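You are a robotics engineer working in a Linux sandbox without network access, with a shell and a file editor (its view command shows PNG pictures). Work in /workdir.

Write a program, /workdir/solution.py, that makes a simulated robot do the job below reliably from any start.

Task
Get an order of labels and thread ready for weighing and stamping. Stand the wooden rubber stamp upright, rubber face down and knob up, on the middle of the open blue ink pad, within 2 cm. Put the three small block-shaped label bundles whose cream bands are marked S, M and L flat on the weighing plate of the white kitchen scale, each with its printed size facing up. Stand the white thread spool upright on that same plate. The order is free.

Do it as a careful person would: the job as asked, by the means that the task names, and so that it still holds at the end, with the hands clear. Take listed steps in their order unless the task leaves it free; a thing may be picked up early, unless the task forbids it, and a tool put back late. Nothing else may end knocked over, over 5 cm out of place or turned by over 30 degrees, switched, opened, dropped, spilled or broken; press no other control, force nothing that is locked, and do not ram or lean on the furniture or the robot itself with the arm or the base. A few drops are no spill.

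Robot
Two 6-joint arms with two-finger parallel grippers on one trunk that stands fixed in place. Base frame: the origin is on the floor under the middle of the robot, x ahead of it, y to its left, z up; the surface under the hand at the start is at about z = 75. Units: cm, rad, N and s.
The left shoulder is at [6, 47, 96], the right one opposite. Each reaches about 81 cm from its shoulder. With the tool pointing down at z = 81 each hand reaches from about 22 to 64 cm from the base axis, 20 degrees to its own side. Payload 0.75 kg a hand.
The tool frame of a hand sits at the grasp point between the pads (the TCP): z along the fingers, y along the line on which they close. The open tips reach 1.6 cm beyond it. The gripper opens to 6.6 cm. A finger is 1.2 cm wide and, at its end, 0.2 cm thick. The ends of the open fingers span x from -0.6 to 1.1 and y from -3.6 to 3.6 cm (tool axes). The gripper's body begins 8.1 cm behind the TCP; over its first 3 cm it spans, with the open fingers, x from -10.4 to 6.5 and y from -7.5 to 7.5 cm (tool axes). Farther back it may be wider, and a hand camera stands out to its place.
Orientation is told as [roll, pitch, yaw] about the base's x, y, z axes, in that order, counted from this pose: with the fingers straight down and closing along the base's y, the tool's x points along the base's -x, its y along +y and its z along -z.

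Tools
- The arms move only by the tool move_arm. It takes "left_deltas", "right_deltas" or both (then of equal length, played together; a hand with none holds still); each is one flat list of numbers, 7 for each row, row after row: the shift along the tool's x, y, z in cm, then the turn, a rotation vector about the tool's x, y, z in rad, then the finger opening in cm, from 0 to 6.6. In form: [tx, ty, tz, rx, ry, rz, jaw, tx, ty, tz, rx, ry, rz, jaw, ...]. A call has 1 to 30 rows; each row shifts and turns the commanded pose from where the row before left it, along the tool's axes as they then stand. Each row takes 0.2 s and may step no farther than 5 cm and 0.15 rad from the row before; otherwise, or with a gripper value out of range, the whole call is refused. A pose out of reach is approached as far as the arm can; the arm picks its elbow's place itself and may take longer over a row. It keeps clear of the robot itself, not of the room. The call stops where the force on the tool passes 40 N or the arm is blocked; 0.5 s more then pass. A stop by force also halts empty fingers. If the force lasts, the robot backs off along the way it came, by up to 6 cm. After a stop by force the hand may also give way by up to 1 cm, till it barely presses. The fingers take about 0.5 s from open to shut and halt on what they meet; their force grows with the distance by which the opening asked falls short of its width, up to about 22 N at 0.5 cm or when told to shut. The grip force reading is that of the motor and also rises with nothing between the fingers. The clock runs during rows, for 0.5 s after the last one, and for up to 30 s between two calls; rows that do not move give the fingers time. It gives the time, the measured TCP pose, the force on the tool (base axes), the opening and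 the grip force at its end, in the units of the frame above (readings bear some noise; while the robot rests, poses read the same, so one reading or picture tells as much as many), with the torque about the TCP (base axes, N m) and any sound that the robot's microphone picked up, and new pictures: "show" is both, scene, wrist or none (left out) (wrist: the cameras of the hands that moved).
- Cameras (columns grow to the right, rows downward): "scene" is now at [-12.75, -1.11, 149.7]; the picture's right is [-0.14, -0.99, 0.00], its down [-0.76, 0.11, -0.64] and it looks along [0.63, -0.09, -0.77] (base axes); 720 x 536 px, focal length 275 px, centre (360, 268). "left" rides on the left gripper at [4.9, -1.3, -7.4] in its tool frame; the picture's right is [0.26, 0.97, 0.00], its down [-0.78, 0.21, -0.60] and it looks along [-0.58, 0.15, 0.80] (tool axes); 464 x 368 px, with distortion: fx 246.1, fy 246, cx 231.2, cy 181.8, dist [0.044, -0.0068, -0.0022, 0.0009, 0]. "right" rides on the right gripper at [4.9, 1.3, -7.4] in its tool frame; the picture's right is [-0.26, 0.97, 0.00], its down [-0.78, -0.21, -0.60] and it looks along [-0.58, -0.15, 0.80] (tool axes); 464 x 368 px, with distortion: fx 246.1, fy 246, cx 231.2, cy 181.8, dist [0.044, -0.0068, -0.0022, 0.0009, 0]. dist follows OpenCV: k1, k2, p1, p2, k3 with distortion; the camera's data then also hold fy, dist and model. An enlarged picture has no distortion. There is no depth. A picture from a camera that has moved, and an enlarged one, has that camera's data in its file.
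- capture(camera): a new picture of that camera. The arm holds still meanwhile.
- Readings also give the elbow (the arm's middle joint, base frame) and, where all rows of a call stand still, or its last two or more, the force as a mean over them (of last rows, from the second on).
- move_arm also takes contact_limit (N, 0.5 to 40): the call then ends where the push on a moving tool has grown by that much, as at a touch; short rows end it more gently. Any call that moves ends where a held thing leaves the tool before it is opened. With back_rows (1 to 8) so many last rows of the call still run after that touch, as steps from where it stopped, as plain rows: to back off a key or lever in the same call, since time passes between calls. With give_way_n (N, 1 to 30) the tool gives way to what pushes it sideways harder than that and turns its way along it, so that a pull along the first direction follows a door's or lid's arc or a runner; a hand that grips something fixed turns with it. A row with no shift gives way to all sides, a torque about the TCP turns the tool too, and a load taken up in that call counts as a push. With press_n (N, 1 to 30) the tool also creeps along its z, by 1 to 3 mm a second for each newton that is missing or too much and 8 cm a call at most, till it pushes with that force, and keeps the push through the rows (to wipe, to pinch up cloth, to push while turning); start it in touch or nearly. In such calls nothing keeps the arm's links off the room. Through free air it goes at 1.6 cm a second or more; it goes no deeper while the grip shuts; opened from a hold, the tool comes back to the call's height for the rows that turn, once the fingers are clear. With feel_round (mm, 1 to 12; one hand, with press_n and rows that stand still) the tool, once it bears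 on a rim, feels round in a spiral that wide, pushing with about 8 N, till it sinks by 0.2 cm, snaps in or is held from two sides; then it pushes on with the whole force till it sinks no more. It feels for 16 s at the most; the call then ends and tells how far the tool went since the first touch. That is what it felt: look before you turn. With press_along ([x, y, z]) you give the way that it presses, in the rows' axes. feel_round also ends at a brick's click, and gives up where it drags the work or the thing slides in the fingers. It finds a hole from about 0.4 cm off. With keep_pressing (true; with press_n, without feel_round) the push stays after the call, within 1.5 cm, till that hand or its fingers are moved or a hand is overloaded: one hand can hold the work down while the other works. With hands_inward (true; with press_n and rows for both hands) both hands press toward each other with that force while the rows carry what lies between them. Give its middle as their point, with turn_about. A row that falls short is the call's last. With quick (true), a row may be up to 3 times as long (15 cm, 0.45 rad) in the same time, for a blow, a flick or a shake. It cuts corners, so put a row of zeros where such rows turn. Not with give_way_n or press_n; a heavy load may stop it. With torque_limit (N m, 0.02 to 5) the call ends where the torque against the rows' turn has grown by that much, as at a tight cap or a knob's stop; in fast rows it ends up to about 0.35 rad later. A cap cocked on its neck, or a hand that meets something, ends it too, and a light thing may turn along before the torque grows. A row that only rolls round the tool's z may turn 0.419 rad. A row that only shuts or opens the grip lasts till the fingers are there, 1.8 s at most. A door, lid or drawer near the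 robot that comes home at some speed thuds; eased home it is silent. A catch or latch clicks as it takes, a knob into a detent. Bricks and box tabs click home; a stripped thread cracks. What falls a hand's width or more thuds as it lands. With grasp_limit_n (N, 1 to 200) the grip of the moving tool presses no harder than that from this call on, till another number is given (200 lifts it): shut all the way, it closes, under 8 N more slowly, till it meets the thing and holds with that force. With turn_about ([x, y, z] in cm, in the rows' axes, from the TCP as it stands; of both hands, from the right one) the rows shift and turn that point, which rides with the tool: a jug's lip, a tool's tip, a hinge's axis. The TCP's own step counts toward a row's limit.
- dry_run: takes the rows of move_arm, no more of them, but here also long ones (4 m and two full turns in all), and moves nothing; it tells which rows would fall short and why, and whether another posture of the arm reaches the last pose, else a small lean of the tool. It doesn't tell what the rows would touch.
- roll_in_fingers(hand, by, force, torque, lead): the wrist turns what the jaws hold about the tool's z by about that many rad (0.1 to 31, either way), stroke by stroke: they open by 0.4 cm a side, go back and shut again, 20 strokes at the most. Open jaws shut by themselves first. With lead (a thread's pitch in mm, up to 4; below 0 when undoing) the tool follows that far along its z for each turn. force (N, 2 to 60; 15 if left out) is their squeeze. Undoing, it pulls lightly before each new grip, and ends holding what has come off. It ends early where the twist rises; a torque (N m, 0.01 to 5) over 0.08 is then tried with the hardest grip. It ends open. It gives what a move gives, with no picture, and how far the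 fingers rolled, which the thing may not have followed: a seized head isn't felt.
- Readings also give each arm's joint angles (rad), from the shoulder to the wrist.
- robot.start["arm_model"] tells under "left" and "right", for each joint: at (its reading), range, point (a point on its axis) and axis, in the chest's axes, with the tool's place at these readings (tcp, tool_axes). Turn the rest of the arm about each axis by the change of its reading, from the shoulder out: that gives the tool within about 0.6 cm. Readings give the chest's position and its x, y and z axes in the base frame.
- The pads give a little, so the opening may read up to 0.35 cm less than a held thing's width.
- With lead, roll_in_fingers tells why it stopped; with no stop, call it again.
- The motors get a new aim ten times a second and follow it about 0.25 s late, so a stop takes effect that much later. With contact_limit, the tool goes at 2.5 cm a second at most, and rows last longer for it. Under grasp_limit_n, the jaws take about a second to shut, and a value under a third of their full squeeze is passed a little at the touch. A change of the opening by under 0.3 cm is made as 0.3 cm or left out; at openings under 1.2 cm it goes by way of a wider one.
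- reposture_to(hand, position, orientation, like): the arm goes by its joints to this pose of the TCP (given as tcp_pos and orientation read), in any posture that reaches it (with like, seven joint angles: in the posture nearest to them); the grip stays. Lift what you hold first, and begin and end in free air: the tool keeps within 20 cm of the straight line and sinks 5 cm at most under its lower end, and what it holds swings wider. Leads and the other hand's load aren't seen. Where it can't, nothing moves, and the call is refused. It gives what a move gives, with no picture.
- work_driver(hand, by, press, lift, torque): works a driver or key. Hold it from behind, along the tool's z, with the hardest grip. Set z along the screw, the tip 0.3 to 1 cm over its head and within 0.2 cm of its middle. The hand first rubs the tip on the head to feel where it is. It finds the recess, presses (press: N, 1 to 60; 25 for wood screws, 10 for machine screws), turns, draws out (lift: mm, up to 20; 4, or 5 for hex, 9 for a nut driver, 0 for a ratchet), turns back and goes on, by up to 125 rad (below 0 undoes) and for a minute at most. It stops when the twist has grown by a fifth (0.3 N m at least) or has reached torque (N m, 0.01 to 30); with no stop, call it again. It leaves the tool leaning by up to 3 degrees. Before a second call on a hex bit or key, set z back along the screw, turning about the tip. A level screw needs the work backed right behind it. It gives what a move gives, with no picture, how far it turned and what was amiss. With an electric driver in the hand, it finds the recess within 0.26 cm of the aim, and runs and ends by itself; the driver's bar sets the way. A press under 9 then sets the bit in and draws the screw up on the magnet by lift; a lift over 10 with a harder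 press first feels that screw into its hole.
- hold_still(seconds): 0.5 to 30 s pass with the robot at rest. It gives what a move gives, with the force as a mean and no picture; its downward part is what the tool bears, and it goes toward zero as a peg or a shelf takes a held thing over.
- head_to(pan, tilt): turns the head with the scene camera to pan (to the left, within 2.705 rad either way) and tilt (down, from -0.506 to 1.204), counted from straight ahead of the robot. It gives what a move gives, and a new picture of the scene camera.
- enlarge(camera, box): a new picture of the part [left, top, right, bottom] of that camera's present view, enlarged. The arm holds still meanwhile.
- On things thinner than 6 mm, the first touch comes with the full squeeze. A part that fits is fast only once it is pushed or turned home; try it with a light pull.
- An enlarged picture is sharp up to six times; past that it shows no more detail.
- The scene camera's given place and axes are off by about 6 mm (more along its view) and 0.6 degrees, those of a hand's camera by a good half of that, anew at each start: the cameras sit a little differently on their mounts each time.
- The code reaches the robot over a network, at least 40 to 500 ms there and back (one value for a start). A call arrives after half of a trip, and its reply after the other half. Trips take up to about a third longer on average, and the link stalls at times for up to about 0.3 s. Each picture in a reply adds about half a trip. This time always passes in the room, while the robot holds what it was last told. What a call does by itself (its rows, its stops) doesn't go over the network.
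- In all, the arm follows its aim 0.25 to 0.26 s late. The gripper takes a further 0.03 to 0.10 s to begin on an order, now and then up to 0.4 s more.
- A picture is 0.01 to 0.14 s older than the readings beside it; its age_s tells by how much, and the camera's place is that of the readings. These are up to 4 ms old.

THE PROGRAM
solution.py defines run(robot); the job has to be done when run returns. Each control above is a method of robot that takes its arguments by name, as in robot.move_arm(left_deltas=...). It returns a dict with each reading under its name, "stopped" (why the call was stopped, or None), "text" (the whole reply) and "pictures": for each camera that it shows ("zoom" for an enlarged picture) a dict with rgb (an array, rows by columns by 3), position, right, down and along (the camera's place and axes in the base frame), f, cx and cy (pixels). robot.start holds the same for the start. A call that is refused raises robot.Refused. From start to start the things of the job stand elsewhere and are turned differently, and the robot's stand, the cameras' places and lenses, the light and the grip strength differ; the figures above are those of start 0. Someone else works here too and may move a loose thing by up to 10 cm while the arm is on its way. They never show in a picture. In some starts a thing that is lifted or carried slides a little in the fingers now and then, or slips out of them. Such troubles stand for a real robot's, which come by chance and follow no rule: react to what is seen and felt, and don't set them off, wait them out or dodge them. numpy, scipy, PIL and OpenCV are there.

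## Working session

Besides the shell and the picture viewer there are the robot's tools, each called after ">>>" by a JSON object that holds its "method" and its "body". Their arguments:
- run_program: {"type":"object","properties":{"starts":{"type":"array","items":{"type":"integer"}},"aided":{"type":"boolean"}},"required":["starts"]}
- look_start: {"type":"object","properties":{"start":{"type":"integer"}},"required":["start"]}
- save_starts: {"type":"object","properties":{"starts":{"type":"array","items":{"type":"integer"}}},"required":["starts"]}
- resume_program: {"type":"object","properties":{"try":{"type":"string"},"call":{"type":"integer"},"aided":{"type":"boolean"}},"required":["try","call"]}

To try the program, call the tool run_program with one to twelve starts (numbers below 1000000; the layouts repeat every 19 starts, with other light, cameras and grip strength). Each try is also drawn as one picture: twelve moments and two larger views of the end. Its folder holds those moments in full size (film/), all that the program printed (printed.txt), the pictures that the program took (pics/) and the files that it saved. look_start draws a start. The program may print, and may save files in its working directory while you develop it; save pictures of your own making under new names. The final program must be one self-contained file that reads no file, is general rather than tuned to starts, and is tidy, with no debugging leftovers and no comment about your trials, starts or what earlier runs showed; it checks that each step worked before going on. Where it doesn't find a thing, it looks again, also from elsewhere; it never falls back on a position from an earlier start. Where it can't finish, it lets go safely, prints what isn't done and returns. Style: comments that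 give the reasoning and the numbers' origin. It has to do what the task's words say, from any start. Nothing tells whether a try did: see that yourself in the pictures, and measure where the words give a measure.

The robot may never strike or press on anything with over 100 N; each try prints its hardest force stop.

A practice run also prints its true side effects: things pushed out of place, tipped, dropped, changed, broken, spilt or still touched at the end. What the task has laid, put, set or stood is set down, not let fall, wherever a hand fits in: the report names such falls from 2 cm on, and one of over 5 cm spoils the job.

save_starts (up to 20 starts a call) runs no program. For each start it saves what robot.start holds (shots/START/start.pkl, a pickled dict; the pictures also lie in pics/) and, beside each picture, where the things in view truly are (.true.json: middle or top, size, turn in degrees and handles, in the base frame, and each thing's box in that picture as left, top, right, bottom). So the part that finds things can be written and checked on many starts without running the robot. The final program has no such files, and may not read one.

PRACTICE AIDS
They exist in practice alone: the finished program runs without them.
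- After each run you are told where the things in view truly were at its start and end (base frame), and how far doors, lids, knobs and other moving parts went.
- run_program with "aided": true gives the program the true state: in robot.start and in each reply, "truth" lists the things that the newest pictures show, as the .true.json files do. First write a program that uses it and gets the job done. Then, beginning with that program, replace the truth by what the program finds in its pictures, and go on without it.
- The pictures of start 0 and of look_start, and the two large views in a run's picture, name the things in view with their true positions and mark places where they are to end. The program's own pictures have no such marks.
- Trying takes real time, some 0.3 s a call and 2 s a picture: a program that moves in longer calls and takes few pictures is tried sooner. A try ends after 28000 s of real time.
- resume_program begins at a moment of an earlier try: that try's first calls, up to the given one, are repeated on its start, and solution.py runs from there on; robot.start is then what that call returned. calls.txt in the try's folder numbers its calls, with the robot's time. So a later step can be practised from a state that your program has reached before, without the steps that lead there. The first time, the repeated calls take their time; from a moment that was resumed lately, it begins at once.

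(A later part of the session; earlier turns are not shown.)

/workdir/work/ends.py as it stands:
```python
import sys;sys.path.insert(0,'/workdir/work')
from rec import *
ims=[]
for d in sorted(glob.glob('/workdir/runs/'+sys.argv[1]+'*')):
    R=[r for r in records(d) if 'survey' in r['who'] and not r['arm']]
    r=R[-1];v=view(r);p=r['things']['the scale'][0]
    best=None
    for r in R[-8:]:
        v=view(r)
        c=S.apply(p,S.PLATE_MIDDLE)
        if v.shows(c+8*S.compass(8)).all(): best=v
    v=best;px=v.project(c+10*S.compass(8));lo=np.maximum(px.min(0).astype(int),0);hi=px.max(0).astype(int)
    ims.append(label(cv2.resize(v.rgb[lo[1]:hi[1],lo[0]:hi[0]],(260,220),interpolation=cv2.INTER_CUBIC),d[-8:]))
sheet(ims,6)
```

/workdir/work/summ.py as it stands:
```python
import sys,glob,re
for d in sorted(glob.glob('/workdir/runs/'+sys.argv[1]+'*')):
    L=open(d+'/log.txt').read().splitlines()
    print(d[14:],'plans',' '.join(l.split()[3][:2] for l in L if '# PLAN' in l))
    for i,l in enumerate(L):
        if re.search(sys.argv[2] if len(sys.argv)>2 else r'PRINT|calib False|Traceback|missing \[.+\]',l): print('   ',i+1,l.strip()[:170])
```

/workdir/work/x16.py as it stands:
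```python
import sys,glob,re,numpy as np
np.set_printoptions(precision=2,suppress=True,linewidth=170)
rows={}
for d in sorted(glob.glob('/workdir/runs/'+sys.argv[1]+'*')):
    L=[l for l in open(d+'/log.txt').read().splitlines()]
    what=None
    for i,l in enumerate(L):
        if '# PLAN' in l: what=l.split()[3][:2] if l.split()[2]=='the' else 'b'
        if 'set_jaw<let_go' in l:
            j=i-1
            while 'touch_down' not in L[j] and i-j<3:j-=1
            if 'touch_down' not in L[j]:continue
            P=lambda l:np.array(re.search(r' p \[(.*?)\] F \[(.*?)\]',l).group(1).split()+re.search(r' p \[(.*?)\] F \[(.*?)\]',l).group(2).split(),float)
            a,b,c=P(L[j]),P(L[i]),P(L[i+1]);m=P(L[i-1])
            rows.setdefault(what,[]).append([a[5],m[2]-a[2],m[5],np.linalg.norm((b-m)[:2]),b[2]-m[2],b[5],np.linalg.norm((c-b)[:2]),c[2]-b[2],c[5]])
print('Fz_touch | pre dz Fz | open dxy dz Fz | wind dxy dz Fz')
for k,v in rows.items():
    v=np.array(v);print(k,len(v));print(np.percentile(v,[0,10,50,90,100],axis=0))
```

>>> {"method": "run_program", "body": {"starts": [312,313,314,315,316,317,318,319,320,321,322,323]}}

```text
start 312: the program ran to its end; ended at 295 s after 185 calls; force stops 0; side effects: none; picture: runs/020_start312/film.png
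truly, at the start (base frame, cm): rubber stamp middle [37.3, 15.6, 78.9], turned 0.0 degrees; ink pad middle [35.5, 29.0, 75.6], turned 160.0 degrees; label bundle middle [44.2, -29.6, 75.7], turned 155.0 degrees; kitchen scale pan top [40.8, -10.0, 76.8], turned -90.0 degrees; label bundle middle [27.2, -29.1, 75.7], turned -11.0 degrees; label bundle middle [27.9, -35.1, 75.7], turned -126.0 degrees; thread spool middle [24.5, 20.5, 77.1], turned 163.0 degrees; kitchen scale middle [39.0, -10.0, 75.9], turned -90.0 degrees; kitchen scale tare button middle [30.4, -15.5, 76.9], slid to -0.0 (shut 0.0, open 0.2); notebook middle [58.5, 22.3, 75.4], turned -158.0 degrees; size label middle [53.1, -22.5, 74.9], turned 26.0 degrees; size label middle [53.7, -19.5, 74.9], turned 19.0 degrees; size label middle [53.6, -25.4, 74.9], turned 21.0 degrees; plastic mailer middle [64.8, 18.7, 75.3], its own corners [[60.1, 28.6, 76.1], [58.4, 9.8, 75.0], [69.4, 8.8, 75.0], [71.0, 27.7, 75.0]], 100% lying open; size label middle [53.1, -28.5, 74.9], turned -16.0 degrees; ledger middle [62.7, 23.4, 74.7], turned -90.0 degrees
truly, at the end (base frame, cm): rubber stamp middle [35.5, 28.8, 80.0], turned -10.0 degrees; ink pad middle [35.5, 29.0, 75.6], turned 160.0 degrees; label bundle middle [42.5, -14.1, 77.5], turned -180.0 degrees; kitchen scale pan top [40.8, -10.0, 76.8], turned -90.0 degrees; label bundle middle [36.3, -14.1, 77.5], turned -90.0 degrees; label bundle middle [36.8, -6.0, 77.5], turned -90.0 degrees; thread spool middle [42.8, -5.8, 78.9], turned 26.0 degrees; kitchen scale tare button middle [30.4, -15.5, 76.9], slid to -0.0 (shut 0.0, open 0.2); pen middle [58.7, 33.0, 75.3], turned 14.0 degrees; pink rag middle [52.0, 70.7, 75.2], its own corners [[48.3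, 75.8, 75.0], [47.9, 65.6, 75.1], [51.8, 63.6, 75.4], [58.6, 75.8, 75.4]], 75% lying open; size label middle [53.6, -25.4, 74.9], turned 21.0 degrees; size label middle [57.6, -28.6, 74.9], turned 1.0 degrees; size label middle [53.1, -22.5, 74.9], turned 26.0 degrees; sorting tray middle [57.5, -27.0, 75.3], turned -90.0 degrees; marker middle [60.6, 29.5, 75.9], turned -70.0 degrees; S and M label tub middle [66.2, 41.5, 79.0], turned -93.0 degrees
truly, parts that move: kitchen scale tare button slides from 0 (shut) to 2 (open) mm: -0 at the start, -0 to -0 on the way, -0 at the end
done

start 313: the program ran to its end; ended at 375 s after 208 calls; force stops 0; side effects: none; picture: runs/020_start313/film.png
truly, at the start (base frame, cm): rubber stamp middle [52.7, 8.2, 78.9], turned 0.0 degrees; ink pad middle [47.7, 20.5, 75.6], turned -33.0 degrees; label bundle middle [54.0, -36.7, 75.7], turned 119.0 degrees; kitchen scale pan top [50.8, -10.0, 76.8], turned -90.0 degrees; label bundle middle [41.0, -33.1, 75.7], turned 106.0 degrees; label bundle middle [50.0, -30.7, 75.7], turned 154.0 degrees; thread spool middle [42.5, 2.4, 77.1], turned 172.0 degrees; kitchen scale tare button middle [40.4, -15.5, 76.9], slid to -0.0 (shut 0.0, open 0.2); kitchen scale middle [49.0, -10.0, 75.9], turned -90.0 degrees; size label middle [63.2, -31.5, 74.9], turned 0.0 degrees; size label middle [63.1, -28.5, 74.9], turned -16.0 degrees; size label middle [63.8, -34.5, 74.9], turned 20.0 degrees; size label middle [63.6, -25.4, 74.9], turned 21.0 degrees; size label middle [63.1, -22.4, 74.9], turned 26.0 degrees; size label middle [67.2, -31.5, 74.9], turned -34.0 degrees; size label middle [67.7, -34.4, 74.9], turned -21.0 degrees
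truly, at the end (base frame, cm): rubber stamp middle [48.3, 20.9, 80.0], turned -25.0 degrees; ink pad middle [47.7, 20.5, 75.6], turned -33.0 degrees; label bundle middle [47.0, -13.8, 77.5], turned 89.0 degrees; kitchen scale pan top [50.8, -10.0, 76.8], turned -90.0 degrees; label bundle middle [53.3, -13.9, 77.5], turned 30.0 degrees; label bundle middle [49.1, -5.9, 77.5], turned -150.0 degrees; thread spool middle [55.4, -6.0, 78.9], turned 127.0 degrees; kitchen scale tare button middle [40.4, -15.5, 76.9], slid to -0.0 (shut 0.0, open 0.2)
truly, parts that move: kitchen scale tare button slides from 0 (shut) to 2 (open) mm: -0 at the start, -0 to -0 on the way, -0 at the end
done

start 314: the program ran to its end; ended at 272 s after 170 calls; force stops 0; side effects: none; picture: runs/020_start314/film.png
truly, at the start (base frame, cm): rubber stamp middle [50.2, 20.8, 78.9], turned 0.0 degrees; ink pad middle [32.6, 19.7, 75.6], turned 21.0 degrees; label bundle middle [45.4, -20.0, 75.7], turned -97.0 degrees; kitchen scale pan top [45.8, -5.0, 76.8], turned -90.0 degrees; label bundle middle [36.4, -24.3, 75.7], turned -27.0 degrees; label bundle middle [28.3, -27.9, 75.7], turned -143.0 degrees; thread spool middle [30.8, 10.7, 77.1], turned -102.0 degrees; kitchen scale tare button middle [35.4, -10.5, 76.9], slid to -0.0 (shut 0.0, open 0.2); kitchen scale middle [44.0, -5.0, 75.9], turned -90.0 degrees; size label middle [58.1, -17.5, 74.9], turned 26.0 degrees; size label middle [58.1, -23.5, 74.9], turned -16.0 degrees; size label middle [58.6, -20.4, 74.9], turned 21.0 degrees; size label middle [58.7, -14.5, 74.9], turned 19.0 degrees; size label middle [58.2, -26.5, 74.9], turned 0.0 degrees; pink rag middle [57.0, 75.7, 75.2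], its own corners [[53.3, 80.8, 75.0], [52.9, 70.6, 75.1], [56.8, 68.6, 75.4], [63.6, 80.8, 75.4]], 75% lying open; size label middle [58.8, -29.5, 74.9], turned 20.0 degrees
truly, at the end (base frame, cm): rubber stamp middle [32.3, 19.8, 80.0], turned 13.0 degrees; ink pad middle [32.6, 19.7, 75.6], turned 21.0 degrees; label bundle middle [41.9, -9.0, 77.5], turned -91.0 degrees; kitchen scale pan top [45.8, -5.0, 76.8], turned -90.0 degrees; label bundle middle [47.9, -8.7, 77.5], turned 30.0 degrees; label bundle middle [41.7, -1.2, 77.5], turned 89.0 degrees; thread spool middle [49.9, -2.6, 78.9], turned -131.0 degrees; kitchen scale tare button middle [35.4, -10.5, 76.9], slid to -0.0 (shut 0.0, open 0.2); pen middle [63.7, 38.0, 75.3], turned 14.0 degrees
truly, parts that move: kitchen scale tare button slides from 0 (shut) to 2 (open) mm: -0 at the start, -0 to -0 on the way, -0 at the end
done

start 315: the program ran to its end; ended at 274 s after 177 calls; force stops 0; side effects: none; picture: runs/020_start315/film.png
truly, at the start (base frame, cm): rubber stamp middle [44.7, 14.2, 78.9], turned 0.0 degrees; ink pad middle [44.4, 32.4, 75.6], turned -6.0 degrees; label bundle middle [37.7, -32.6, 75.7], turned -12.0 degrees; kitchen scale pan top [40.8, -5.0, 76.8], turned -90.0 degrees; label bundle middle [32.0, -21.3, 75.7], turned 107.0 degrees; label bundle middle [43.4, -19.4, 75.7], turned -74.0 degrees; thread spool middle [23.0, 20.2, 77.1], turned 129.0 degrees; kitchen scale tare button middle [30.4, -10.5, 76.9], slid to -0.0 (shut 0.0, open 0.2); kitchen scale middle [39.0, -5.0, 75.9], turned -90.0 degrees; size label middle [53.1, -23.5, 74.9], turned -16.0 degrees; size label middle [53.6, -20.4, 74.9], turned 21.0 degrees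; size label middle [53.1, -17.4, 74.9], turned 26.0 degrees; size label middle [53.2, -26.5, 74.9], turned 0.0 degrees; size label middle [53.7, -14.5, 74.9], turned 19.0 degrees; size label middle [53.8, -29.5, 74.9], turned 20.0 degrees; size label middle [57.5, -20.4, 74.9], turned -2.0 degrees
truly, at the end (base frame, cm): rubber stamp middle [44.5, 32.4, 80.0], turned 7.0 degrees; ink pad middle [44.4, 32.4, 75.6], turned -6.0 degrees; label bundle middle [38.7, -8.7, 77.5], turned 0.0 degrees; kitchen scale pan top [40.8, -5.0, 76.8], turned -90.0 degrees; label bundle middle [37.2, -2.9, 77.5], turned 74.0 degrees; label bundle middle [45.1, -9.0, 77.5], turned -90.0 degrees; thread spool middle [44.8, -1.1, 78.9], turned 173.0 degrees; pen middle [58.7, 38.0, 75.3], turned 14.0 degrees; marker middle [60.6, 34.5, 75.9], turned -70.0 degrees; kitchen scale tare button middle [30.4, -10.5, 76.9], slid to -0.0 (shut 0.0, open 0.2); size label middle [57.2, -26.5, 74.9], turned -34.0 degrees; notebook middle [58.5, 27.3, 75.4], turned -158.0 degrees; S and M label tub middle [66.1, 46.5, 79.0], turned -93.0 degrees; size label middle [53.6, -20.4, 74.9], turned 21.0 degrees; size label middle [61.3, -29.5, 74.9], turned -8.0 degrees
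truly, parts that move: kitchen scale tare button slides from 0 (shut) to 2 (open) mm: -0 at the start, -0 to -0 on the way, -0 at the end
trouble: the spool is not where it was
done

start 316: the program ran to its end; ended at 280 s after 170 calls; force stops 0; side effects: none; picture: runs/020_start316/film.png
truly, at the start (base frame, cm): rubber stamp middle [48.7, 2.9, 78.9], turned 0.0 degrees; ink pad middle [37.2, 18.4, 75.6], turned -80.0 degrees; label bundle middle [46.4, -34.8, 75.7], turned 128.0 degrees; kitchen scale pan top [45.8, -10.0, 76.8], turned -90.0 degrees; label bundle middle [39.9, -25.4, 75.7], turned 119.0 degrees; label bundle middle [34.3, -23.4, 75.7], turned 85.0 degrees; thread spool middle [27.8, 9.1, 77.1], turned -90.0 degrees; size label middle [58.8, -34.5, 74.9], turned 20.0 degrees; size label middle [58.2, -31.5, 74.9], turned 0.0 degrees; size label middle [58.1, -28.5, 74.9], turned -16.0 degrees; size label middle [62.7, -34.4, 74.9], turned -21.0 degrees; size label middle [62.2, -31.5, 74.9], turned -34.0 degrees; size label middle [62.6, -28.6, 74.9], turned 1.0 degrees; size label middle [58.1, -22.4, 74.9], turned 26.0 degrees; sorting tray middle [62.5, -27.0, 75.3], turned -90.0 degrees; size label middle [66.3, -34.5, 74.9], turned -8.0 degrees
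truly, at the end (base frame, cm): rubber stamp middle [37.1, 18.8, 80.0], turned -69.0 degrees; ink pad middle [37.2, 18.4, 75.6], turned -80.0 degrees; label bundle middle [43.7, -14.1, 77.5], turned 165.0 degrees; kitchen scale pan top [45.8, -10.0, 76.8], turned -90.0 degrees; label bundle middle [41.9, -5.5, 77.5], turned 90.0 degrees; label bundle middle [50.0, -11.5, 77.5], turned 75.0 degrees; thread spool middle [49.4, -5.7, 78.9], turned -118.0 degrees; kitchen scale tare button middle [35.4, -15.5, 76.9], slid to -0.0 (shut 0.0, open 0.2); size label middle [62.7, -34.4, 74.9], turned -21.0 degrees; pen middle [63.7, 33.0, 75.3], turned 14.0 degrees; pink rag middle [57.0, 70.7, 75.2], its own corners [[53.3, 75.8, 75.0], [52.9, 65.6, 75.1], [56.8, 63.6, 75.4], [63.6, 75.8, 75.4]], 75% lying open
truly, parts that move: kitchen scale tare button slides from 0 (shut) to 2 (open) mm: -0 at the start, -0 to -0 on the way, -0 at the end
done

start 317: the program ran to its end; ended at 294 s after 194 calls; force stops 0; side effects: none; picture: runs/020_start317/film.png
truly, at the start (base frame, cm): rubber stamp middle [30.2, 7.9, 78.9], turned 0.0 degrees; ink pad middle [43.8, 17.1, 75.6], turned -93.0 degrees; label bundle middle [35.6, -20.9, 75.7], turned -179.0 degrees; kitchen scale pan top [40.8, -5.0, 76.8], turned -90.0 degrees; label bundle middle [28.0, -28.6, 75.7], turned -66.0 degrees; label bundle middle [44.9, -22.3, 75.7], turned -71.0 degrees; thread spool middle [21.7, 10.2, 77.1], turned -144.0 degrees; kitchen scale middle [39.0, -5.0, 75.9], turned -90.0 degrees; notebook middle [58.5, 27.3, 75.4], turned -158.0 degrees; size label middle [53.1, -23.5, 74.9], turned -16.0 degrees; size label middle [53.1, -17.5, 74.9], turned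 26.0 degrees; size label middle [53.6, -20.4, 74.9], turned 21.0 degrees; size label middle [53.2, -26.5, 74.9], turned 0.0 degrees; size label middle [53.7, -14.5, 74.9], turned 19.0 degrees; plastic mailer middle [64.8, 23.7, 75.3], its own corners [[60.1, 33.6, 76.1], [58.4, 14.8, 75.0], [69.4, 13.8, 75.0], [71.0, 32.7, 75.0]], 100% lying open; size label middle [53.8, -29.5, 74.9], turned 20.0 degrees
truly, at the end (base frame, cm): rubber stamp middle [43.9, 17.2, 80.0], turned 77.0 degrees; ink pad middle [43.8, 17.1, 75.6], turned -93.0 degrees; label bundle middle [36.5, -9.0, 77.5], turned 90.0 degrees; kitchen scale pan top [40.8, -5.0, 76.8], turned -90.0 degrees; label bundle middle [45.0, -8.9, 77.5], turned -91.0 degrees; label bundle middle [37.3, -0.4, 77.5], turned -91.0 degrees; thread spool middle [45.6, -1.2, 78.9], turned -53.0 degrees; pen middle [58.7, 38.0, 75.3], turned 14.0 degrees; marker middle [60.6, 34.5, 75.9], turned -70.0 degrees; kitchen scale tare button middle [30.4, -10.5, 76.9], slid to -0.0 (shut 0.0, open 0.2); notebook middle [58.5, 27.3, 75.4], turned -158.0 degrees; size label middle [57.2, -26.5, 74.9], turned -34.0 degrees; S and M label tub middle [66.2, 46.5, 79.0], turned -93.0 degrees
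truly, parts that move: kitchen scale tare button slides from 0 (shut) to 2 (open) mm: -0 at the start, -0 to -0 on the way, -0 at the end
trouble: bundle S is not where it was
done

start 318: the program ran to its end; ended at 292 s after 168 calls; force stops 0; side effects: none; picture: runs/020_start318/film.png
truly, at the start (base frame, cm): rubber stamp middle [43.9, 7.9, 78.9], turned 0.0 degrees; ink pad middle [45.9, 20.1, 75.6], turned -96.0 degrees; label bundle middle [47.2, -26.5, 75.7], turned 169.0 degrees; kitchen scale pan top [45.8, -10.0, 76.8], turned -90.0 degrees; label bundle middle [32.9, -24.9, 75.7], turned -72.0 degrees; label bundle middle [35.1, -35.0, 75.7], turned -46.0 degrees; thread spool middle [28.3, -0.8, 77.1], turned 93.0 degrees; kitchen scale tare button middle [35.4, -15.5, 76.9], slid to -0.0 (shut 0.0, open 0.2); kitchen scale middle [44.0, -10.0, 75.9], turned -90.0 degrees; size label middle [58.1, -22.5, 74.9], turned 26.0 degrees; size label middle [58.1, -28.5, 74.9], turned -16.0 degrees; size label middle [58.6, -25.4, 74.9], turned 21.0 degrees; size label middle [58.7, -19.5, 74.9], turned 19.0 degrees; size label middle [58.2, -31.5, 74.9], turned 0.0 degrees; size label middle [58.8, -34.5, 74.9], turned 20.0 degrees; size label middle [62.5, -25.4, 74.9], turned -2.0 degrees
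truly, at the end (base frame, cm): rubber stamp middle [46.1, 20.5, 80.0], turned 76.0 degrees; ink pad middle [45.9, 20.1, 75.6], turned -96.0 degrees; label bundle middle [43.9, -14.0, 77.5], turned 179.0 degrees; kitchen scale pan top [45.8, -10.0, 76.8], turned -90.0 degrees; label bundle middle [41.9, -6.0, 77.5], turned -91.0 degrees; label bundle middle [49.9, -13.9, 77.5], turned -90.0 degrees; thread spool middle [50.2, -5.9, 78.9], turned 122.0 degrees; kitchen scale tare button middle [35.4, -15.5, 76.9], slid to -0.0 (shut 0.0, open 0.2); size label middle [58.8, -34.5, 74.9], turned 20.0 degrees; size label middle [58.2, -31.5, 74.9], turned 0.0 degrees
truly, parts that move: kitchen scale tare button slides from 0 (shut) to 2 (open) mm: -0 at the start, -0 to -0 on the way, -0 at the end
done

start 319: the program ran to its end; ended at 285 s after 171 calls; force stops 0; side effects: none; picture: runs/020_start319/film.png
truly, at the start (base frame, cm): rubber stamp middle [44.2, 8.8, 78.9], turned 0.0 degrees; ink pad middle [35.9, 24.1, 75.6], turned 152.0 degrees; label bundle middle [39.0, -27.4, 75.7], turned -135.0 degrees; kitchen scale pan top [45.8, -5.0, 76.8], turned -90.0 degrees; label bundle middle [27.5, -13.8, 75.7], turned -82.0 degrees; label bundle middle [30.2, -24.0, 75.7], turned 57.0 degrees; thread spool middle [47.8, 19.7, 77.1], turned -94.0 degrees; kitchen scale tare button middle [35.4, -10.5, 76.9], slid to -0.0 (shut 0.0, open 0.2); kitchen scale middle [44.0, -5.0, 75.9], turned -90.0 degrees; size label middle [58.1, -17.5, 74.9], turned 26.0 degrees; size label middle [58.7, -14.5, 74.9], turned 19.0 degrees; size label middle [58.6, -20.4, 74.9], turned 21.0 degrees; size label middle [58.1, -23.5, 74.9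], turned -16.0 degrees; size label middle [58.2, -26.5, 74.9], turned 0.0 degrees; size label middle [62.6, -17.4, 74.9], turned -32.0 degrees; size label middle [63.0, -14.5, 74.9], turned -20.0 degrees
truly, at the end (base frame, cm): rubber stamp middle [36.1, 24.1, 80.0], turned -16.0 degrees; ink pad middle [35.9, 24.1, 75.6], turned 152.0 degrees; label bundle middle [42.0, -8.9, 77.5], turned -90.0 degrees; kitchen scale pan top [45.8, -5.0, 76.8], turned -90.0 degrees; label bundle middle [47.9, -8.7, 77.5], turned -150.0 degrees; label bundle middle [42.0, -0.8, 77.5], turned 90.0 degrees; thread spool middle [48.5, -1.4, 78.9], turned -33.0 degrees; pen middle [63.7, 38.0, 75.3], turned 14.0 degrees
truly, parts that move: kitchen scale tare button slides from 0 (shut) to 2 (open) mm: -0 at the start, -0 to -0 on the way, -0 at the end
done

start 320: the program ran to its end; ended at 266 s after 171 calls; force stops 0; side effects: none; picture: runs/020_start320/film.png
truly, at the start (base frame, cm): rubber stamp middle [44.6, 5.3, 78.9], turned 0.0 degrees; ink pad middle [48.2, 17.1, 75.6], turned -9.0 degrees; label bundle middle [43.6, -30.2, 75.7], turned 91.0 degrees; kitchen scale pan top [45.8, -10.0, 76.8], turned -90.0 degrees; label bundle middle [36.3, -36.0, 75.7], turned 53.0 degrees; label bundle middle [34.2, -23.8, 75.7], turned 10.0 degrees; thread spool middle [33.2, 20.1, 77.1], turned 131.0 degrees; kitchen scale tare button middle [35.4, -15.5, 76.9], slid to -0.0 (shut 0.0, open 0.2); kitchen scale middle [44.0, -10.0, 75.9], turned -90.0 degrees; size label middle [58.1, -28.5, 74.9], turned -16.0 degrees; size label middle [58.2, -31.5, 74.9], turned 0.0 degrees; size label middle [58.1, -22.4, 74.9], turned 26.0 degrees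; size label middle [58.6, -25.4, 74.9], turned 21.0 degrees; size label middle [58.8, -34.5, 74.9], turned 20.0 degrees; size label middle [58.7, -19.5, 74.9], turned 19.0 degrees; size label middle [62.2, -31.5, 74.9], turned -34.0 degrees
truly, at the end (base frame, cm): rubber stamp middle [48.2, 17.1, 80.0], turned 3.0 degrees; ink pad middle [48.2, 17.1, 75.6], turned -9.0 degrees; label bundle middle [41.9, -13.8, 77.5], turned 89.0 degrees; kitchen scale pan top [45.8, -10.0, 76.8], turned -90.0 degrees; label bundle middle [48.0, -13.8, 77.5], turned 45.0 degrees; label bundle middle [42.0, -6.0, 77.5], turned 90.0 degrees; thread spool middle [47.1, -5.8, 78.9], turned -154.0 degrees; kitchen scale tare button middle [35.4, -15.5, 76.9], slid to -0.0 (shut 0.0, open 0.2); size label middle [58.8, -34.5, 74.9], turned 20.0 degrees; size label middle [58.2, -31.5, 74.9], turned 0.0 degrees; size label middle [58.1, -28.5, 74.9], turned -16.0 degrees; pink rag middle [57.0, 70.7, 75.2], its own corners [[53.3, 75.8, 75.0], [52.9, 65.6, 75.1], [56.8, 63.6, 75.4], [63.6, 75.8, 75.4]], 75% lying open
truly, parts that move: kitchen scale tare button slides from 0 (shut) to 2 (open) mm: -0 at the start, -0 to -0 on the way, -0 at the end
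done

start 321: the program ran to its end; ended at 308 s after 179 calls; force stops 0; side effects: none; picture: runs/020_start321/film.png
truly, at the start (base frame, cm): rubber stamp middle [43.2, 2.5, 78.9], turned 0.0 degrees; ink pad middle [52.1, 27.9, 75.6], turned 166.0 degrees; label bundle middle [55.3, -28.2, 75.7], turned -140.0 degrees; kitchen scale pan top [50.8, -10.0, 76.8], turned -90.0 degrees; label bundle middle [35.9, -30.8, 75.7], turned 47.0 degrees; label bundle middle [37.7, -23.9, 75.7], turned -14.0 degrees; thread spool middle [41.3, 18.9, 77.1], turned 145.0 degrees; kitchen scale tare button middle [40.4, -15.5, 76.9], slid to -0.0 (shut 0.0, open 0.2); kitchen scale middle [49.0, -10.0, 75.9], turned -90.0 degrees; size label middle [63.1, -22.4, 74.9], turned 26.0 degrees; size label middle [63.1, -28.5, 74.9], turned -16.0 degrees; size label middle [63.6, -25.4, 74.9], turned 21.0 degrees; size label middle [63.7, -19.5, 74.9], turned 19.0 degrees; size label middle [63.2, -31.5, 74.9], turned 0.0 degrees; size label middle [63.8, -34.5, 74.9], turned 20.0 degrees; size label middle [67.5, -25.4, 74.9], turned -2.0 degrees
truly, at the end (base frame, cm): rubber stamp middle [52.6, 27.8, 80.0], turned -2.0 degrees; ink pad middle [52.1, 27.9, 75.6], turned 167.0 degrees; label bundle middle [46.1, -13.8, 77.5], turned -89.0 degrees; kitchen scale pan top [50.7, -10.0, 76.8], turned -90.0 degrees; label bundle middle [52.9, -13.8, 77.5], turned 45.0 degrees; label bundle middle [46.8, -6.4, 77.5], turned 90.0 degrees; thread spool middle [50.7, -6.7, 78.9], turned 70.0 degrees; kitchen scale tare button middle [40.3, -15.5, 76.9], slid to -0.0 (shut 0.0, open 0.2)
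truly, parts that move: kitchen scale tare button slides from 0 (shut) to 2 (open) mm: -0 at the start, -0 to -0 on the way, -0 at the end
done

start 322: the program ran to its end; ended at 273 s after 173 calls; force stops 0; side effects: none; picture: runs/020_start322/film.png
truly, at the start (base frame, cm): rubber stamp middle [40.9, 17.7, 78.9], turned 0.0 degrees; ink pad middle [45.9, 30.0, 75.6], turned -175.0 degrees; label bundle middle [50.5, -32.8, 75.7], turned -142.0 degrees; kitchen scale pan top [45.8, -10.0, 76.8], turned -90.0 degrees; label bundle middle [34.2, -34.8, 75.7], turned -52.0 degrees; label bundle middle [41.2, -23.1, 75.7], turned -128.0 degrees; thread spool middle [47.6, 14.4, 77.1], turned 95.0 degrees; kitchen scale tare button middle [35.4, -15.5, 76.9], slid to -0.0 (shut 0.0, open 0.2); kitchen scale middle [44.0, -10.0, 75.9], turned -90.0 degrees; size label middle [58.1, -22.5, 74.9], turned 26.0 degrees; size label middle [58.7, -19.5, 74.9], turned 19.0 degrees; size label middle [58.6, -25.4, 74.9], turned 21.0 degrees; size label middle [58.1, -28.5, 74.9], turned -16.0 degrees; size label middle [58.2, -31.5, 74.9], turned 0.0 degrees; size label middle [62.6, -22.4, 74.9], turned -32.0 degrees; size label middle [58.8, -34.5, 74.9], turned 20.0 degrees
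truly, at the end (base frame, cm): rubber stamp middle [46.2, 29.8, 80.0], turned 2.0 degrees; ink pad middle [45.9, 30.0, 75.6], turned -175.0 degrees; label bundle middle [41.8, -13.9, 77.5], turned -90.0 degrees; kitchen scale pan top [45.8, -10.0, 76.8], turned -90.0 degrees; label bundle middle [48.0, -13.9, 77.5], turned -45.0 degrees; label bundle middle [41.8, -5.8, 77.5], turned -90.0 degrees; thread spool middle [49.6, -6.2, 78.9], turned 36.0 degrees; kitchen scale tare button middle [35.4, -15.5, 76.9], slid to -0.0 (shut 0.0, open 0.2); size label middle [58.1, -28.5, 74.9], turned -16.0 degrees
truly, parts that move: kitchen scale tare button slides from 0 (shut) to 2 (open) mm: -0 at the start, -0 to -0 on the way, -0 at the end
done

start 323: the program ran to its end; ended at 286 s after 170 calls; force stops 0; side effects: none; picture: runs/020_start323/film.png
truly, at the start (base frame, cm): rubber stamp middle [43.7, 13.8, 78.9], turned 0.0 degrees; ink pad middle [40.0, 23.5, 75.6], turned 129.0 degrees; label bundle middle [44.9, -20.8, 75.7], turned 15.0 degrees; kitchen scale pan top [40.8, -5.0, 76.8], turned -90.0 degrees; label bundle middle [36.2, -19.1, 75.7], turned 143.0 degrees; label bundle middle [26.7, -20.2, 75.7], turned 40.0 degrees; thread spool middle [30.7, 14.4, 77.1], turned 78.0 degrees; kitchen scale tare button middle [30.4, -10.5, 76.9], slid to -0.0 (shut 0.0, open 0.2); kitchen scale middle [39.0, -5.0, 75.9], turned -90.0 degrees; size label middle [53.1, -17.5, 74.9], turned 26.0 degrees; size label middle [53.7, -14.5, 74.9], turned 19.0 degrees; size label middle [53.6, -20.4, 74.9], turned 21.0 degrees; size label middle [53.1, -23.5, 74.9], turned -16.0 degrees; size label middle [53.2, -26.5, 74.9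], turned 0.0 degrees; size label middle [53.8, -29.5, 74.9], turned 20.0 degrees; size label middle [57.6, -17.4, 74.9], turned -32.0 degrees
truly, at the end (base frame, cm): rubber stamp middle [40.1, 23.5, 80.0], turned -43.0 degrees; ink pad middle [40.0, 23.5, 75.6], turned 129.0 degrees; label bundle middle [36.8, -9.0, 77.5], turned 90.0 degrees; kitchen scale pan top [40.8, -5.0, 76.8], turned -90.0 degrees; label bundle middle [42.7, -8.9, 77.5], turned -165.0 degrees; label bundle middle [36.9, -3.0, 77.5], turned 90.0 degrees; thread spool middle [44.3, -1.0, 78.9], turned 32.0 degrees; pen middle [58.7, 38.0, 75.3], turned 14.0 degrees; marker middle [60.6, 34.5, 75.9], turned -70.0 degrees; kitchen scale tare button middle [30.4, -10.5, 76.9], slid to -0.0 (shut 0.0, open 0.2); notebook middle [58.5, 27.3, 75.4], turned -158.0 degrees; S and M label tub middle [66.2, 46.5, 79.0], turned -93.0 degrees; size label middle [53.6, -20.4, 74.9], turned 21.0 degrees; size label middle [57.6, -23.6, 74.9], turned 1.0 degrees
truly, parts that move: kitchen scale tare button slides from 0 (shut) to 2 (open) mm: -0 at the start, -0 to -0 on the way, -0 at the end
done
```

```bash
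cd /workdir; python3 work/x16.py 020; python3 work/summ.py 020 | cut -c1-140; python3 work/ends.py 020; grep -E "PLAN|PRINT|SURVEY" runs/020_start313/log.txt | cut -c1-190
```

```text
Fz_touch | pre dz Fz | open dxy dz Fz | wind dxy dz Fz
b 36
[[ -1.     0.    -1.     0.    -0.15  -1.     0.01   0.28 -10.  ]
 [ -1.     0.    -1.     0.01  -0.08  -1.     0.07   0.45  -8.  ]
 [  1.     0.     1.     0.04   0.     0.     0.17   0.65  -7.  ]
 [  2.     0.     2.     0.11   0.02   1.     0.25   0.77  -5.5 ]
 [  4.     0.     4.     0.31   0.03   1.     0.29   1.02  -5.  ]]
st 12
[[-3.    0.   -3.    0.   -0.19 -3.    0.09  0.48 -8.  ]
 [-2.9   0.   -2.9   0.   -0.06 -1.9   0.1   0.68 -8.  ]
 [-0.    0.   -0.    0.05  0.   -0.5   0.19  0.87 -7.  ]
 [ 2.    0.    2.    0.1   0.01 -0.    0.35  1.06 -4.2 ]
 [ 2.    0.    2.    0.11  0.01  2.    0.37  1.09 -4.  ]]
sp 12
[[  0.     0.     0.     0.01  -0.29  -1.     0.04   0.   -10.  ]
 [  0.     0.     0.     0.02  -0.16   0.     0.05   0.15  -8.8 ]
 [  1.     0.     1.     0.06  -0.02   0.     0.1    0.38  -7.  ]
 [  2.     0.     2.     0.17   0.     1.     0.14   0.62  -6.  ]
 [  3.     0.     3.     0.21   0.02   2.     0.15   0.62  -5.  ]]
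020_start312 plans S M L st sp
    253 # PRINT done
020_start313 plans S M L st sp
    284 # PRINT done
020_start314 plans S M L st sp
    227 # PRINT done
020_start315 plans S M L st sp sp
    192 # PRINT trouble: the spool is not where it was
    243 # PRINT done
020_start316 plans S M L st sp
    228 # PRINT done
020_start317 plans S S M L st sp
    37 # PRINT trouble: bundle S is not where it was
    260 # PRINT done
020_start318 plans S M L st sp
    225 # PRINT done
020_start319 plans S M L st sp
    228 # PRINT done
020_start320 plans S M L st sp
    229 # PRINT done
020_start321 plans S M L st sp
    236 # PRINT done
020_start322 plans S M L st sp
    231 # PRINT done
020_start323 plans S M L st sp
    227 # PRINT done
  # SURVEY missing [] cpu 62
  # PLAN bundle S right e 2.5 lean 0 w (2.24, 2.24) from [ 54.2  -36.32  75.68] yaw 119 up [-0. -0.  1.] to [ 47.09 -13.61  77.48] yaw 90 up [0. 0. 1.] the scale
  # SURVEY missing [] cpu 63
  # PLAN bundle M right e 4.6 lean 12 w (2.24, 2.24) from [ 41.28 -32.61  75.68] yaw 106 up [ 0. -0.  1.] to [ 53.09 -13.62  77.48] yaw 30 up [0. 0. 1.] the scale
  # SURVEY missing [] cpu 64
  # PLAN bundle L right e 4.6 lean 18 w (2.24, 2.24) from [ 50.31 -30.19  75.68] yaw 154 up [-0. -0.  1.] to [49.1  -5.61 77.48] yaw -150 up [0. 0. 1.] the scale
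  # SURVEY missing [] cpu 65
  # PLAN the stamp left e 4.3 lean 24 w (3.2, 3.2) from [53.22  8.55 78.9 ] yaw -179 up [-0. -0.  1.] to [48.21 20.88 79.85] yaw 156 up [ 0. -0.  1.] the ink pad
  # SURVEY missing [] cpu 66
  # PLAN the spool right e 8.3 lean 24 w (1.9, 2.8) from [42.94  2.77 77.12] yaw -0 up [0. 0. 1.] to [55.1  -5.62 78.92] yaw -45 up [0. 0. 1.] the scale
  # SURVEY missing [] cpu 68
  # PRINT done
```

View /workdir/work/a.png

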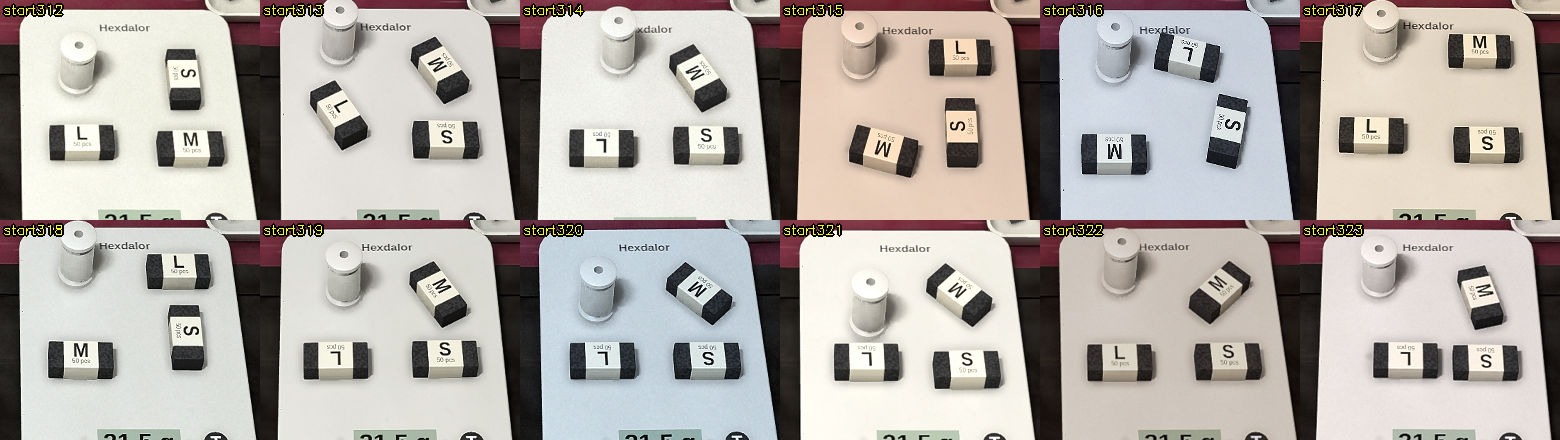

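```bash
cd /workdir; awk '/SURVEY/{exit} {print}' runs/020_start313/log.txt | grep -v "close_up<w<inspect" | cut -c1-130 | head -70; for d in runs/019* runs/020*; do echo -n "$(grep -m1 -n SURVEY $d/log.txt | cut -d: -f1) "; done
```

```text
1 head_to  __init__<__init__<w
2 5s l park<park_all n12 p [ 28.36  47.06 100.02] F [12.  0.  4.] gap 6.59 0.0 
3 7s r park<park_all n6 p [ 28.41 -47.04 100.12] F [11.  0.  4.] gap 6.59 0.1 
4 enlarge scene close_up<w<survey
  # close scale ['0.86 [49.29 -9.61 75.9 ] yaw -0 up [0. 0. 1.]']
6 enlarge scene close_up<w<calibrate
  # head shift [ 0.73 -0.11 -0.86]
7 enlarge scene close_up<w<survey
  # close pad ['0.90 [48.21 20.88 75.58] yaw 146 up [ 0. -0.  1.]']
  # close stamp ['0.74 [53.22  8.55 78.9 ] yaw -179 up [-0. -0.  1.]']
  # close spool ['0.81 [42.94  2.77 77.12] yaw -0 up [0. 0. 1.]']
  # close bundle ['0.64 [ 50.31 -30.19  75.68] yaw 154 up [-0. -0.  1.]']
  # close bundle ['0.69 [ 41.28 -32.61  75.68] yaw 106 up [ 0. -0.  1.]']
  # close bundle ['0.31 [ 61.51 -29.23  75.68] yaw 74 up [-0. -0.  1.]']
  # close bundle ['0.34 [39.75 -9.01 77.48] yaw 90 up [ 0. -0.  1.]']
  # close bundle ['0.31 [ 61.5  -29.23  75.68] yaw 74 up [-0. -0.  1.]']
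16 enlarge scene close_up<w<views
  # close bundle ['0.65 [ 50.31 -30.2   75.68] yaw 154 up [-0. -0.  1.]']
  # close bundle ['0.34 [39.75 -9.01 77.48] yaw 90 up [ 0. -0.  1.]']
19 enlarge scene close_up<w<views
  # close bundle ['0.63 [ 50.31 -30.19  75.68] yaw 154 up [-0. -0.  1.]']
  # close bundle []
  # close bundle ['0.33 [ 66.75 -33.49  77.4 ] yaw -112 up [-1.  0. -0.]']
  # close bundle ['0.31 [ 67.97 -33.99  77.4 ] yaw -118 up [-1.  0. -0.]']
24 enlarge scene close_up<w<views
  # close bundle []
26 52s l calibrate<views n16 p [39.16  3.7  90.05] F [-14.  17.  -4.] gap 5.0 0.1 
27 53s l calibrate n1 p [39.22  3.59 90.02] F [-14.  18.  -1.] gap 5.0 0.2 
  # calib True the scale left offset [-0.57  0.36 -0.12] tilt [1.38 0.24 1.59] mount [-0.47 -0.13  0.57]
28 57s l views<survey n5 p [27.    5.72 88.85] F [-10.  19.  -1.] gap 5.0 0.1 
29 58s l look n1 p [26.92  5.72 88.81] F [-10.  21.  -2.] gap 5.0 0.1 
30 62s l views<survey n5 p [26.88 21.86 88.02] F [ 11. -14.  -3.] gap 5.0 0.1 
31 63s l look n1 p [26.88 21.91 88.03] F [  8. -11.  -4.] gap 5.0 0.1 
32 67s l views<survey n6 p [25.62 38.14 89.02] F [12. -6. -1.] gap 5.0 0.1 
33 68s l look n1 p [25.57 38.23 89.01] F [11. -6. -2.] gap 5.0 0.0 
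34 enlarge left close_up<inspect<search
  # close bundle ['0.76 [19.57 25.56 76.12] yaw 69 up [0. 1. 0.]']
35 73s l views<survey n9 p [41.81 11.12 88.93] F [-12.  13.   0.] gap 5.0 0.1 
36 74s l look n1 p [41.87 10.98 88.93] F [-14.  14.  -1.] gap 5.0 0.0 
37 enlarge left close_up<inspect<search
  # close bundle ['0.19 [ 67.45 -18.83  75.68] yaw -1 up [0. 0. 1.]']
38 79s l views<survey n4 p [44.5  22.83 91.16] F [-18.  12.  -3.] gap 5.0 0.1 
39 80s l look n1 p [44.5  22.91 91.24] F [-17.  10.  -3.] gap 5.0 0.1 
40 84s l views<survey n4 p [46.5  38.22 88.14] F [14. -3. -0.] gap 5.0 0.1 
41 85s l look n1 p [46.31 38.41 88.04] F [17. -4. -1.] gap 5.0 0.1 
42 87s l settle<park n1 p [45.95 38.49 89.13] F [-3.  1. -9.] gap 5.0 0.1 
43 89s l park<views n6 p [ 29.13  46.72 101.  ] F [12. -1.  4.] gap 5.0 0.0 
44 92s r calibrate<views n11 p [ 41.64 -17.46  90.36] F [-13. -12.  -2.] gap 5.0 0.0 
45 93s r calibrate n1 p [ 41.71 -17.32  90.34] F [-14. -11.  -2.] gap 5.0 0.2 
  # calib True the scale right offset [ 0.2   0.17 -0.08] tilt [ 0.09  1.44 -2.3 ] mount [-0.12  0.02  0.17]
46 97s r views<survey n5 p [25.78 -5.97 88.39] F [ -9. -19.  -1.] gap 5.0 0.0 
47 98s r look n1 p [25.74 -5.87 88.41] F [ -9. -20.  -1.] gap 5.0 0.1 
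48 enlarge right close_up<inspect<search
  # close bundle ['0.54 [28.5  7.1 77.4] yaw 161 up [-1. -0.  0.]']
49 enlarge right close_up<inspect<search
  # close bundle ['0.58 [28.52  7.21 77.4 ] yaw 161 up [-1. -0.  0.]']
50 enlarge right close_up<inspect<search
  # close bundle ['0.56 [28.49  7.12 76.12] yaw 74 up [ 0.  1. -0.]']
51 103s r views<survey n5 p [ 25.86 -21.96  88.33] F [ 9. 12. -3.] gap 5.0 0.0 
52 104s r look n1 p [ 25.92 -22.18  88.3 ] F [ 9. 13. -3.] gap 5.0 0.0 
53 109s r views<survey n6 p [ 25.43 -38.97  88.67] F [12.  6. -2.] gap 5.0 0.0 
54 110s r look n1 p [ 25.42 -39.11  88.67] F [11.  6. -2.] gap 5.0 0.0 
55 enlarge right close_up<inspect<search
  # close bundle ['0.46 [ 27.52 -34.27  75.68] yaw 91 up [ 0. -0.  1.]']
56 enlarge right close_up<inspect<search
  # close bundle ['0.49 [ 40.97 -32.89  75.68] yaw 106 up [-0. -0.  1.]']
57 115s r views<survey n9 p [ 41.11 -11.54  89.12] F [-11. -14.  -1.] gap 5.0 0.2 
58 116s r look n1 p [ 41.2  -11.44  89.17] F [-11. -13.  -1.] gap 5.0 0.0 
59 enlarge right close_up<inspect<search
  # close bundle ['0.26 [ 62.03 -23.65  75.68] yaw 110 up [-0. -0.  1.]']
24 24 22 22 24 22 24 22 22 24 22 24 24 94 22 22 24 24 22 22 24 22 24 22 
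```

```bash
cd /workdir; ls work work/src; wc -l work/src/*; cat work/build.sh
```

```text
work:
a.png
b.png
build.sh
data.py
dev.py
dev_cfg.py
dev_drop.py
e1.py
ed.py
ends.py
err.pkl
err.py
err2.py
fr.py
inhand.py
lying.pkl
m1.py
m2.py
m3.py
mont.py
mount.pkl
plan_test.py
plan_test2.py
poseerr.py
probe_lib.py
rec.py
scenes0.png
scenes1.png
scenes2.png
sol.py
src
src_v17
summ.py
t1.py
t2.py
t3.py
t4.py
t5.py
true_poses.pkl
x1.py
x10.py
x11.py
x12.py
x13.py
x14.py
x15.py
x16.py
x2.py
x3.py
x4.py
x5.py
x6.py
x7.py
x8.py
x9.py

work/src:
10_base.py
20_shapes.py
30_view.py
40_arm.py
50_find.py
60_plan.py
70_job.py
   93 work/src/10_base.py
  226 work/src/20_shapes.py
  210 work/src/30_view.py
  293 work/src/40_arm.py
  188 work/src/50_find.py
  172 work/src/60_plan.py
  296 work/src/70_job.py
 1478 total
#!/bin/bash
# final: work/sol.py ; with a dev wrapper: solution.py
cd /workdir; cat work/src/*.py > work/sol.py
if [ -n "$1" ]; then cat work/sol.py "$@" > solution.py; fi
```

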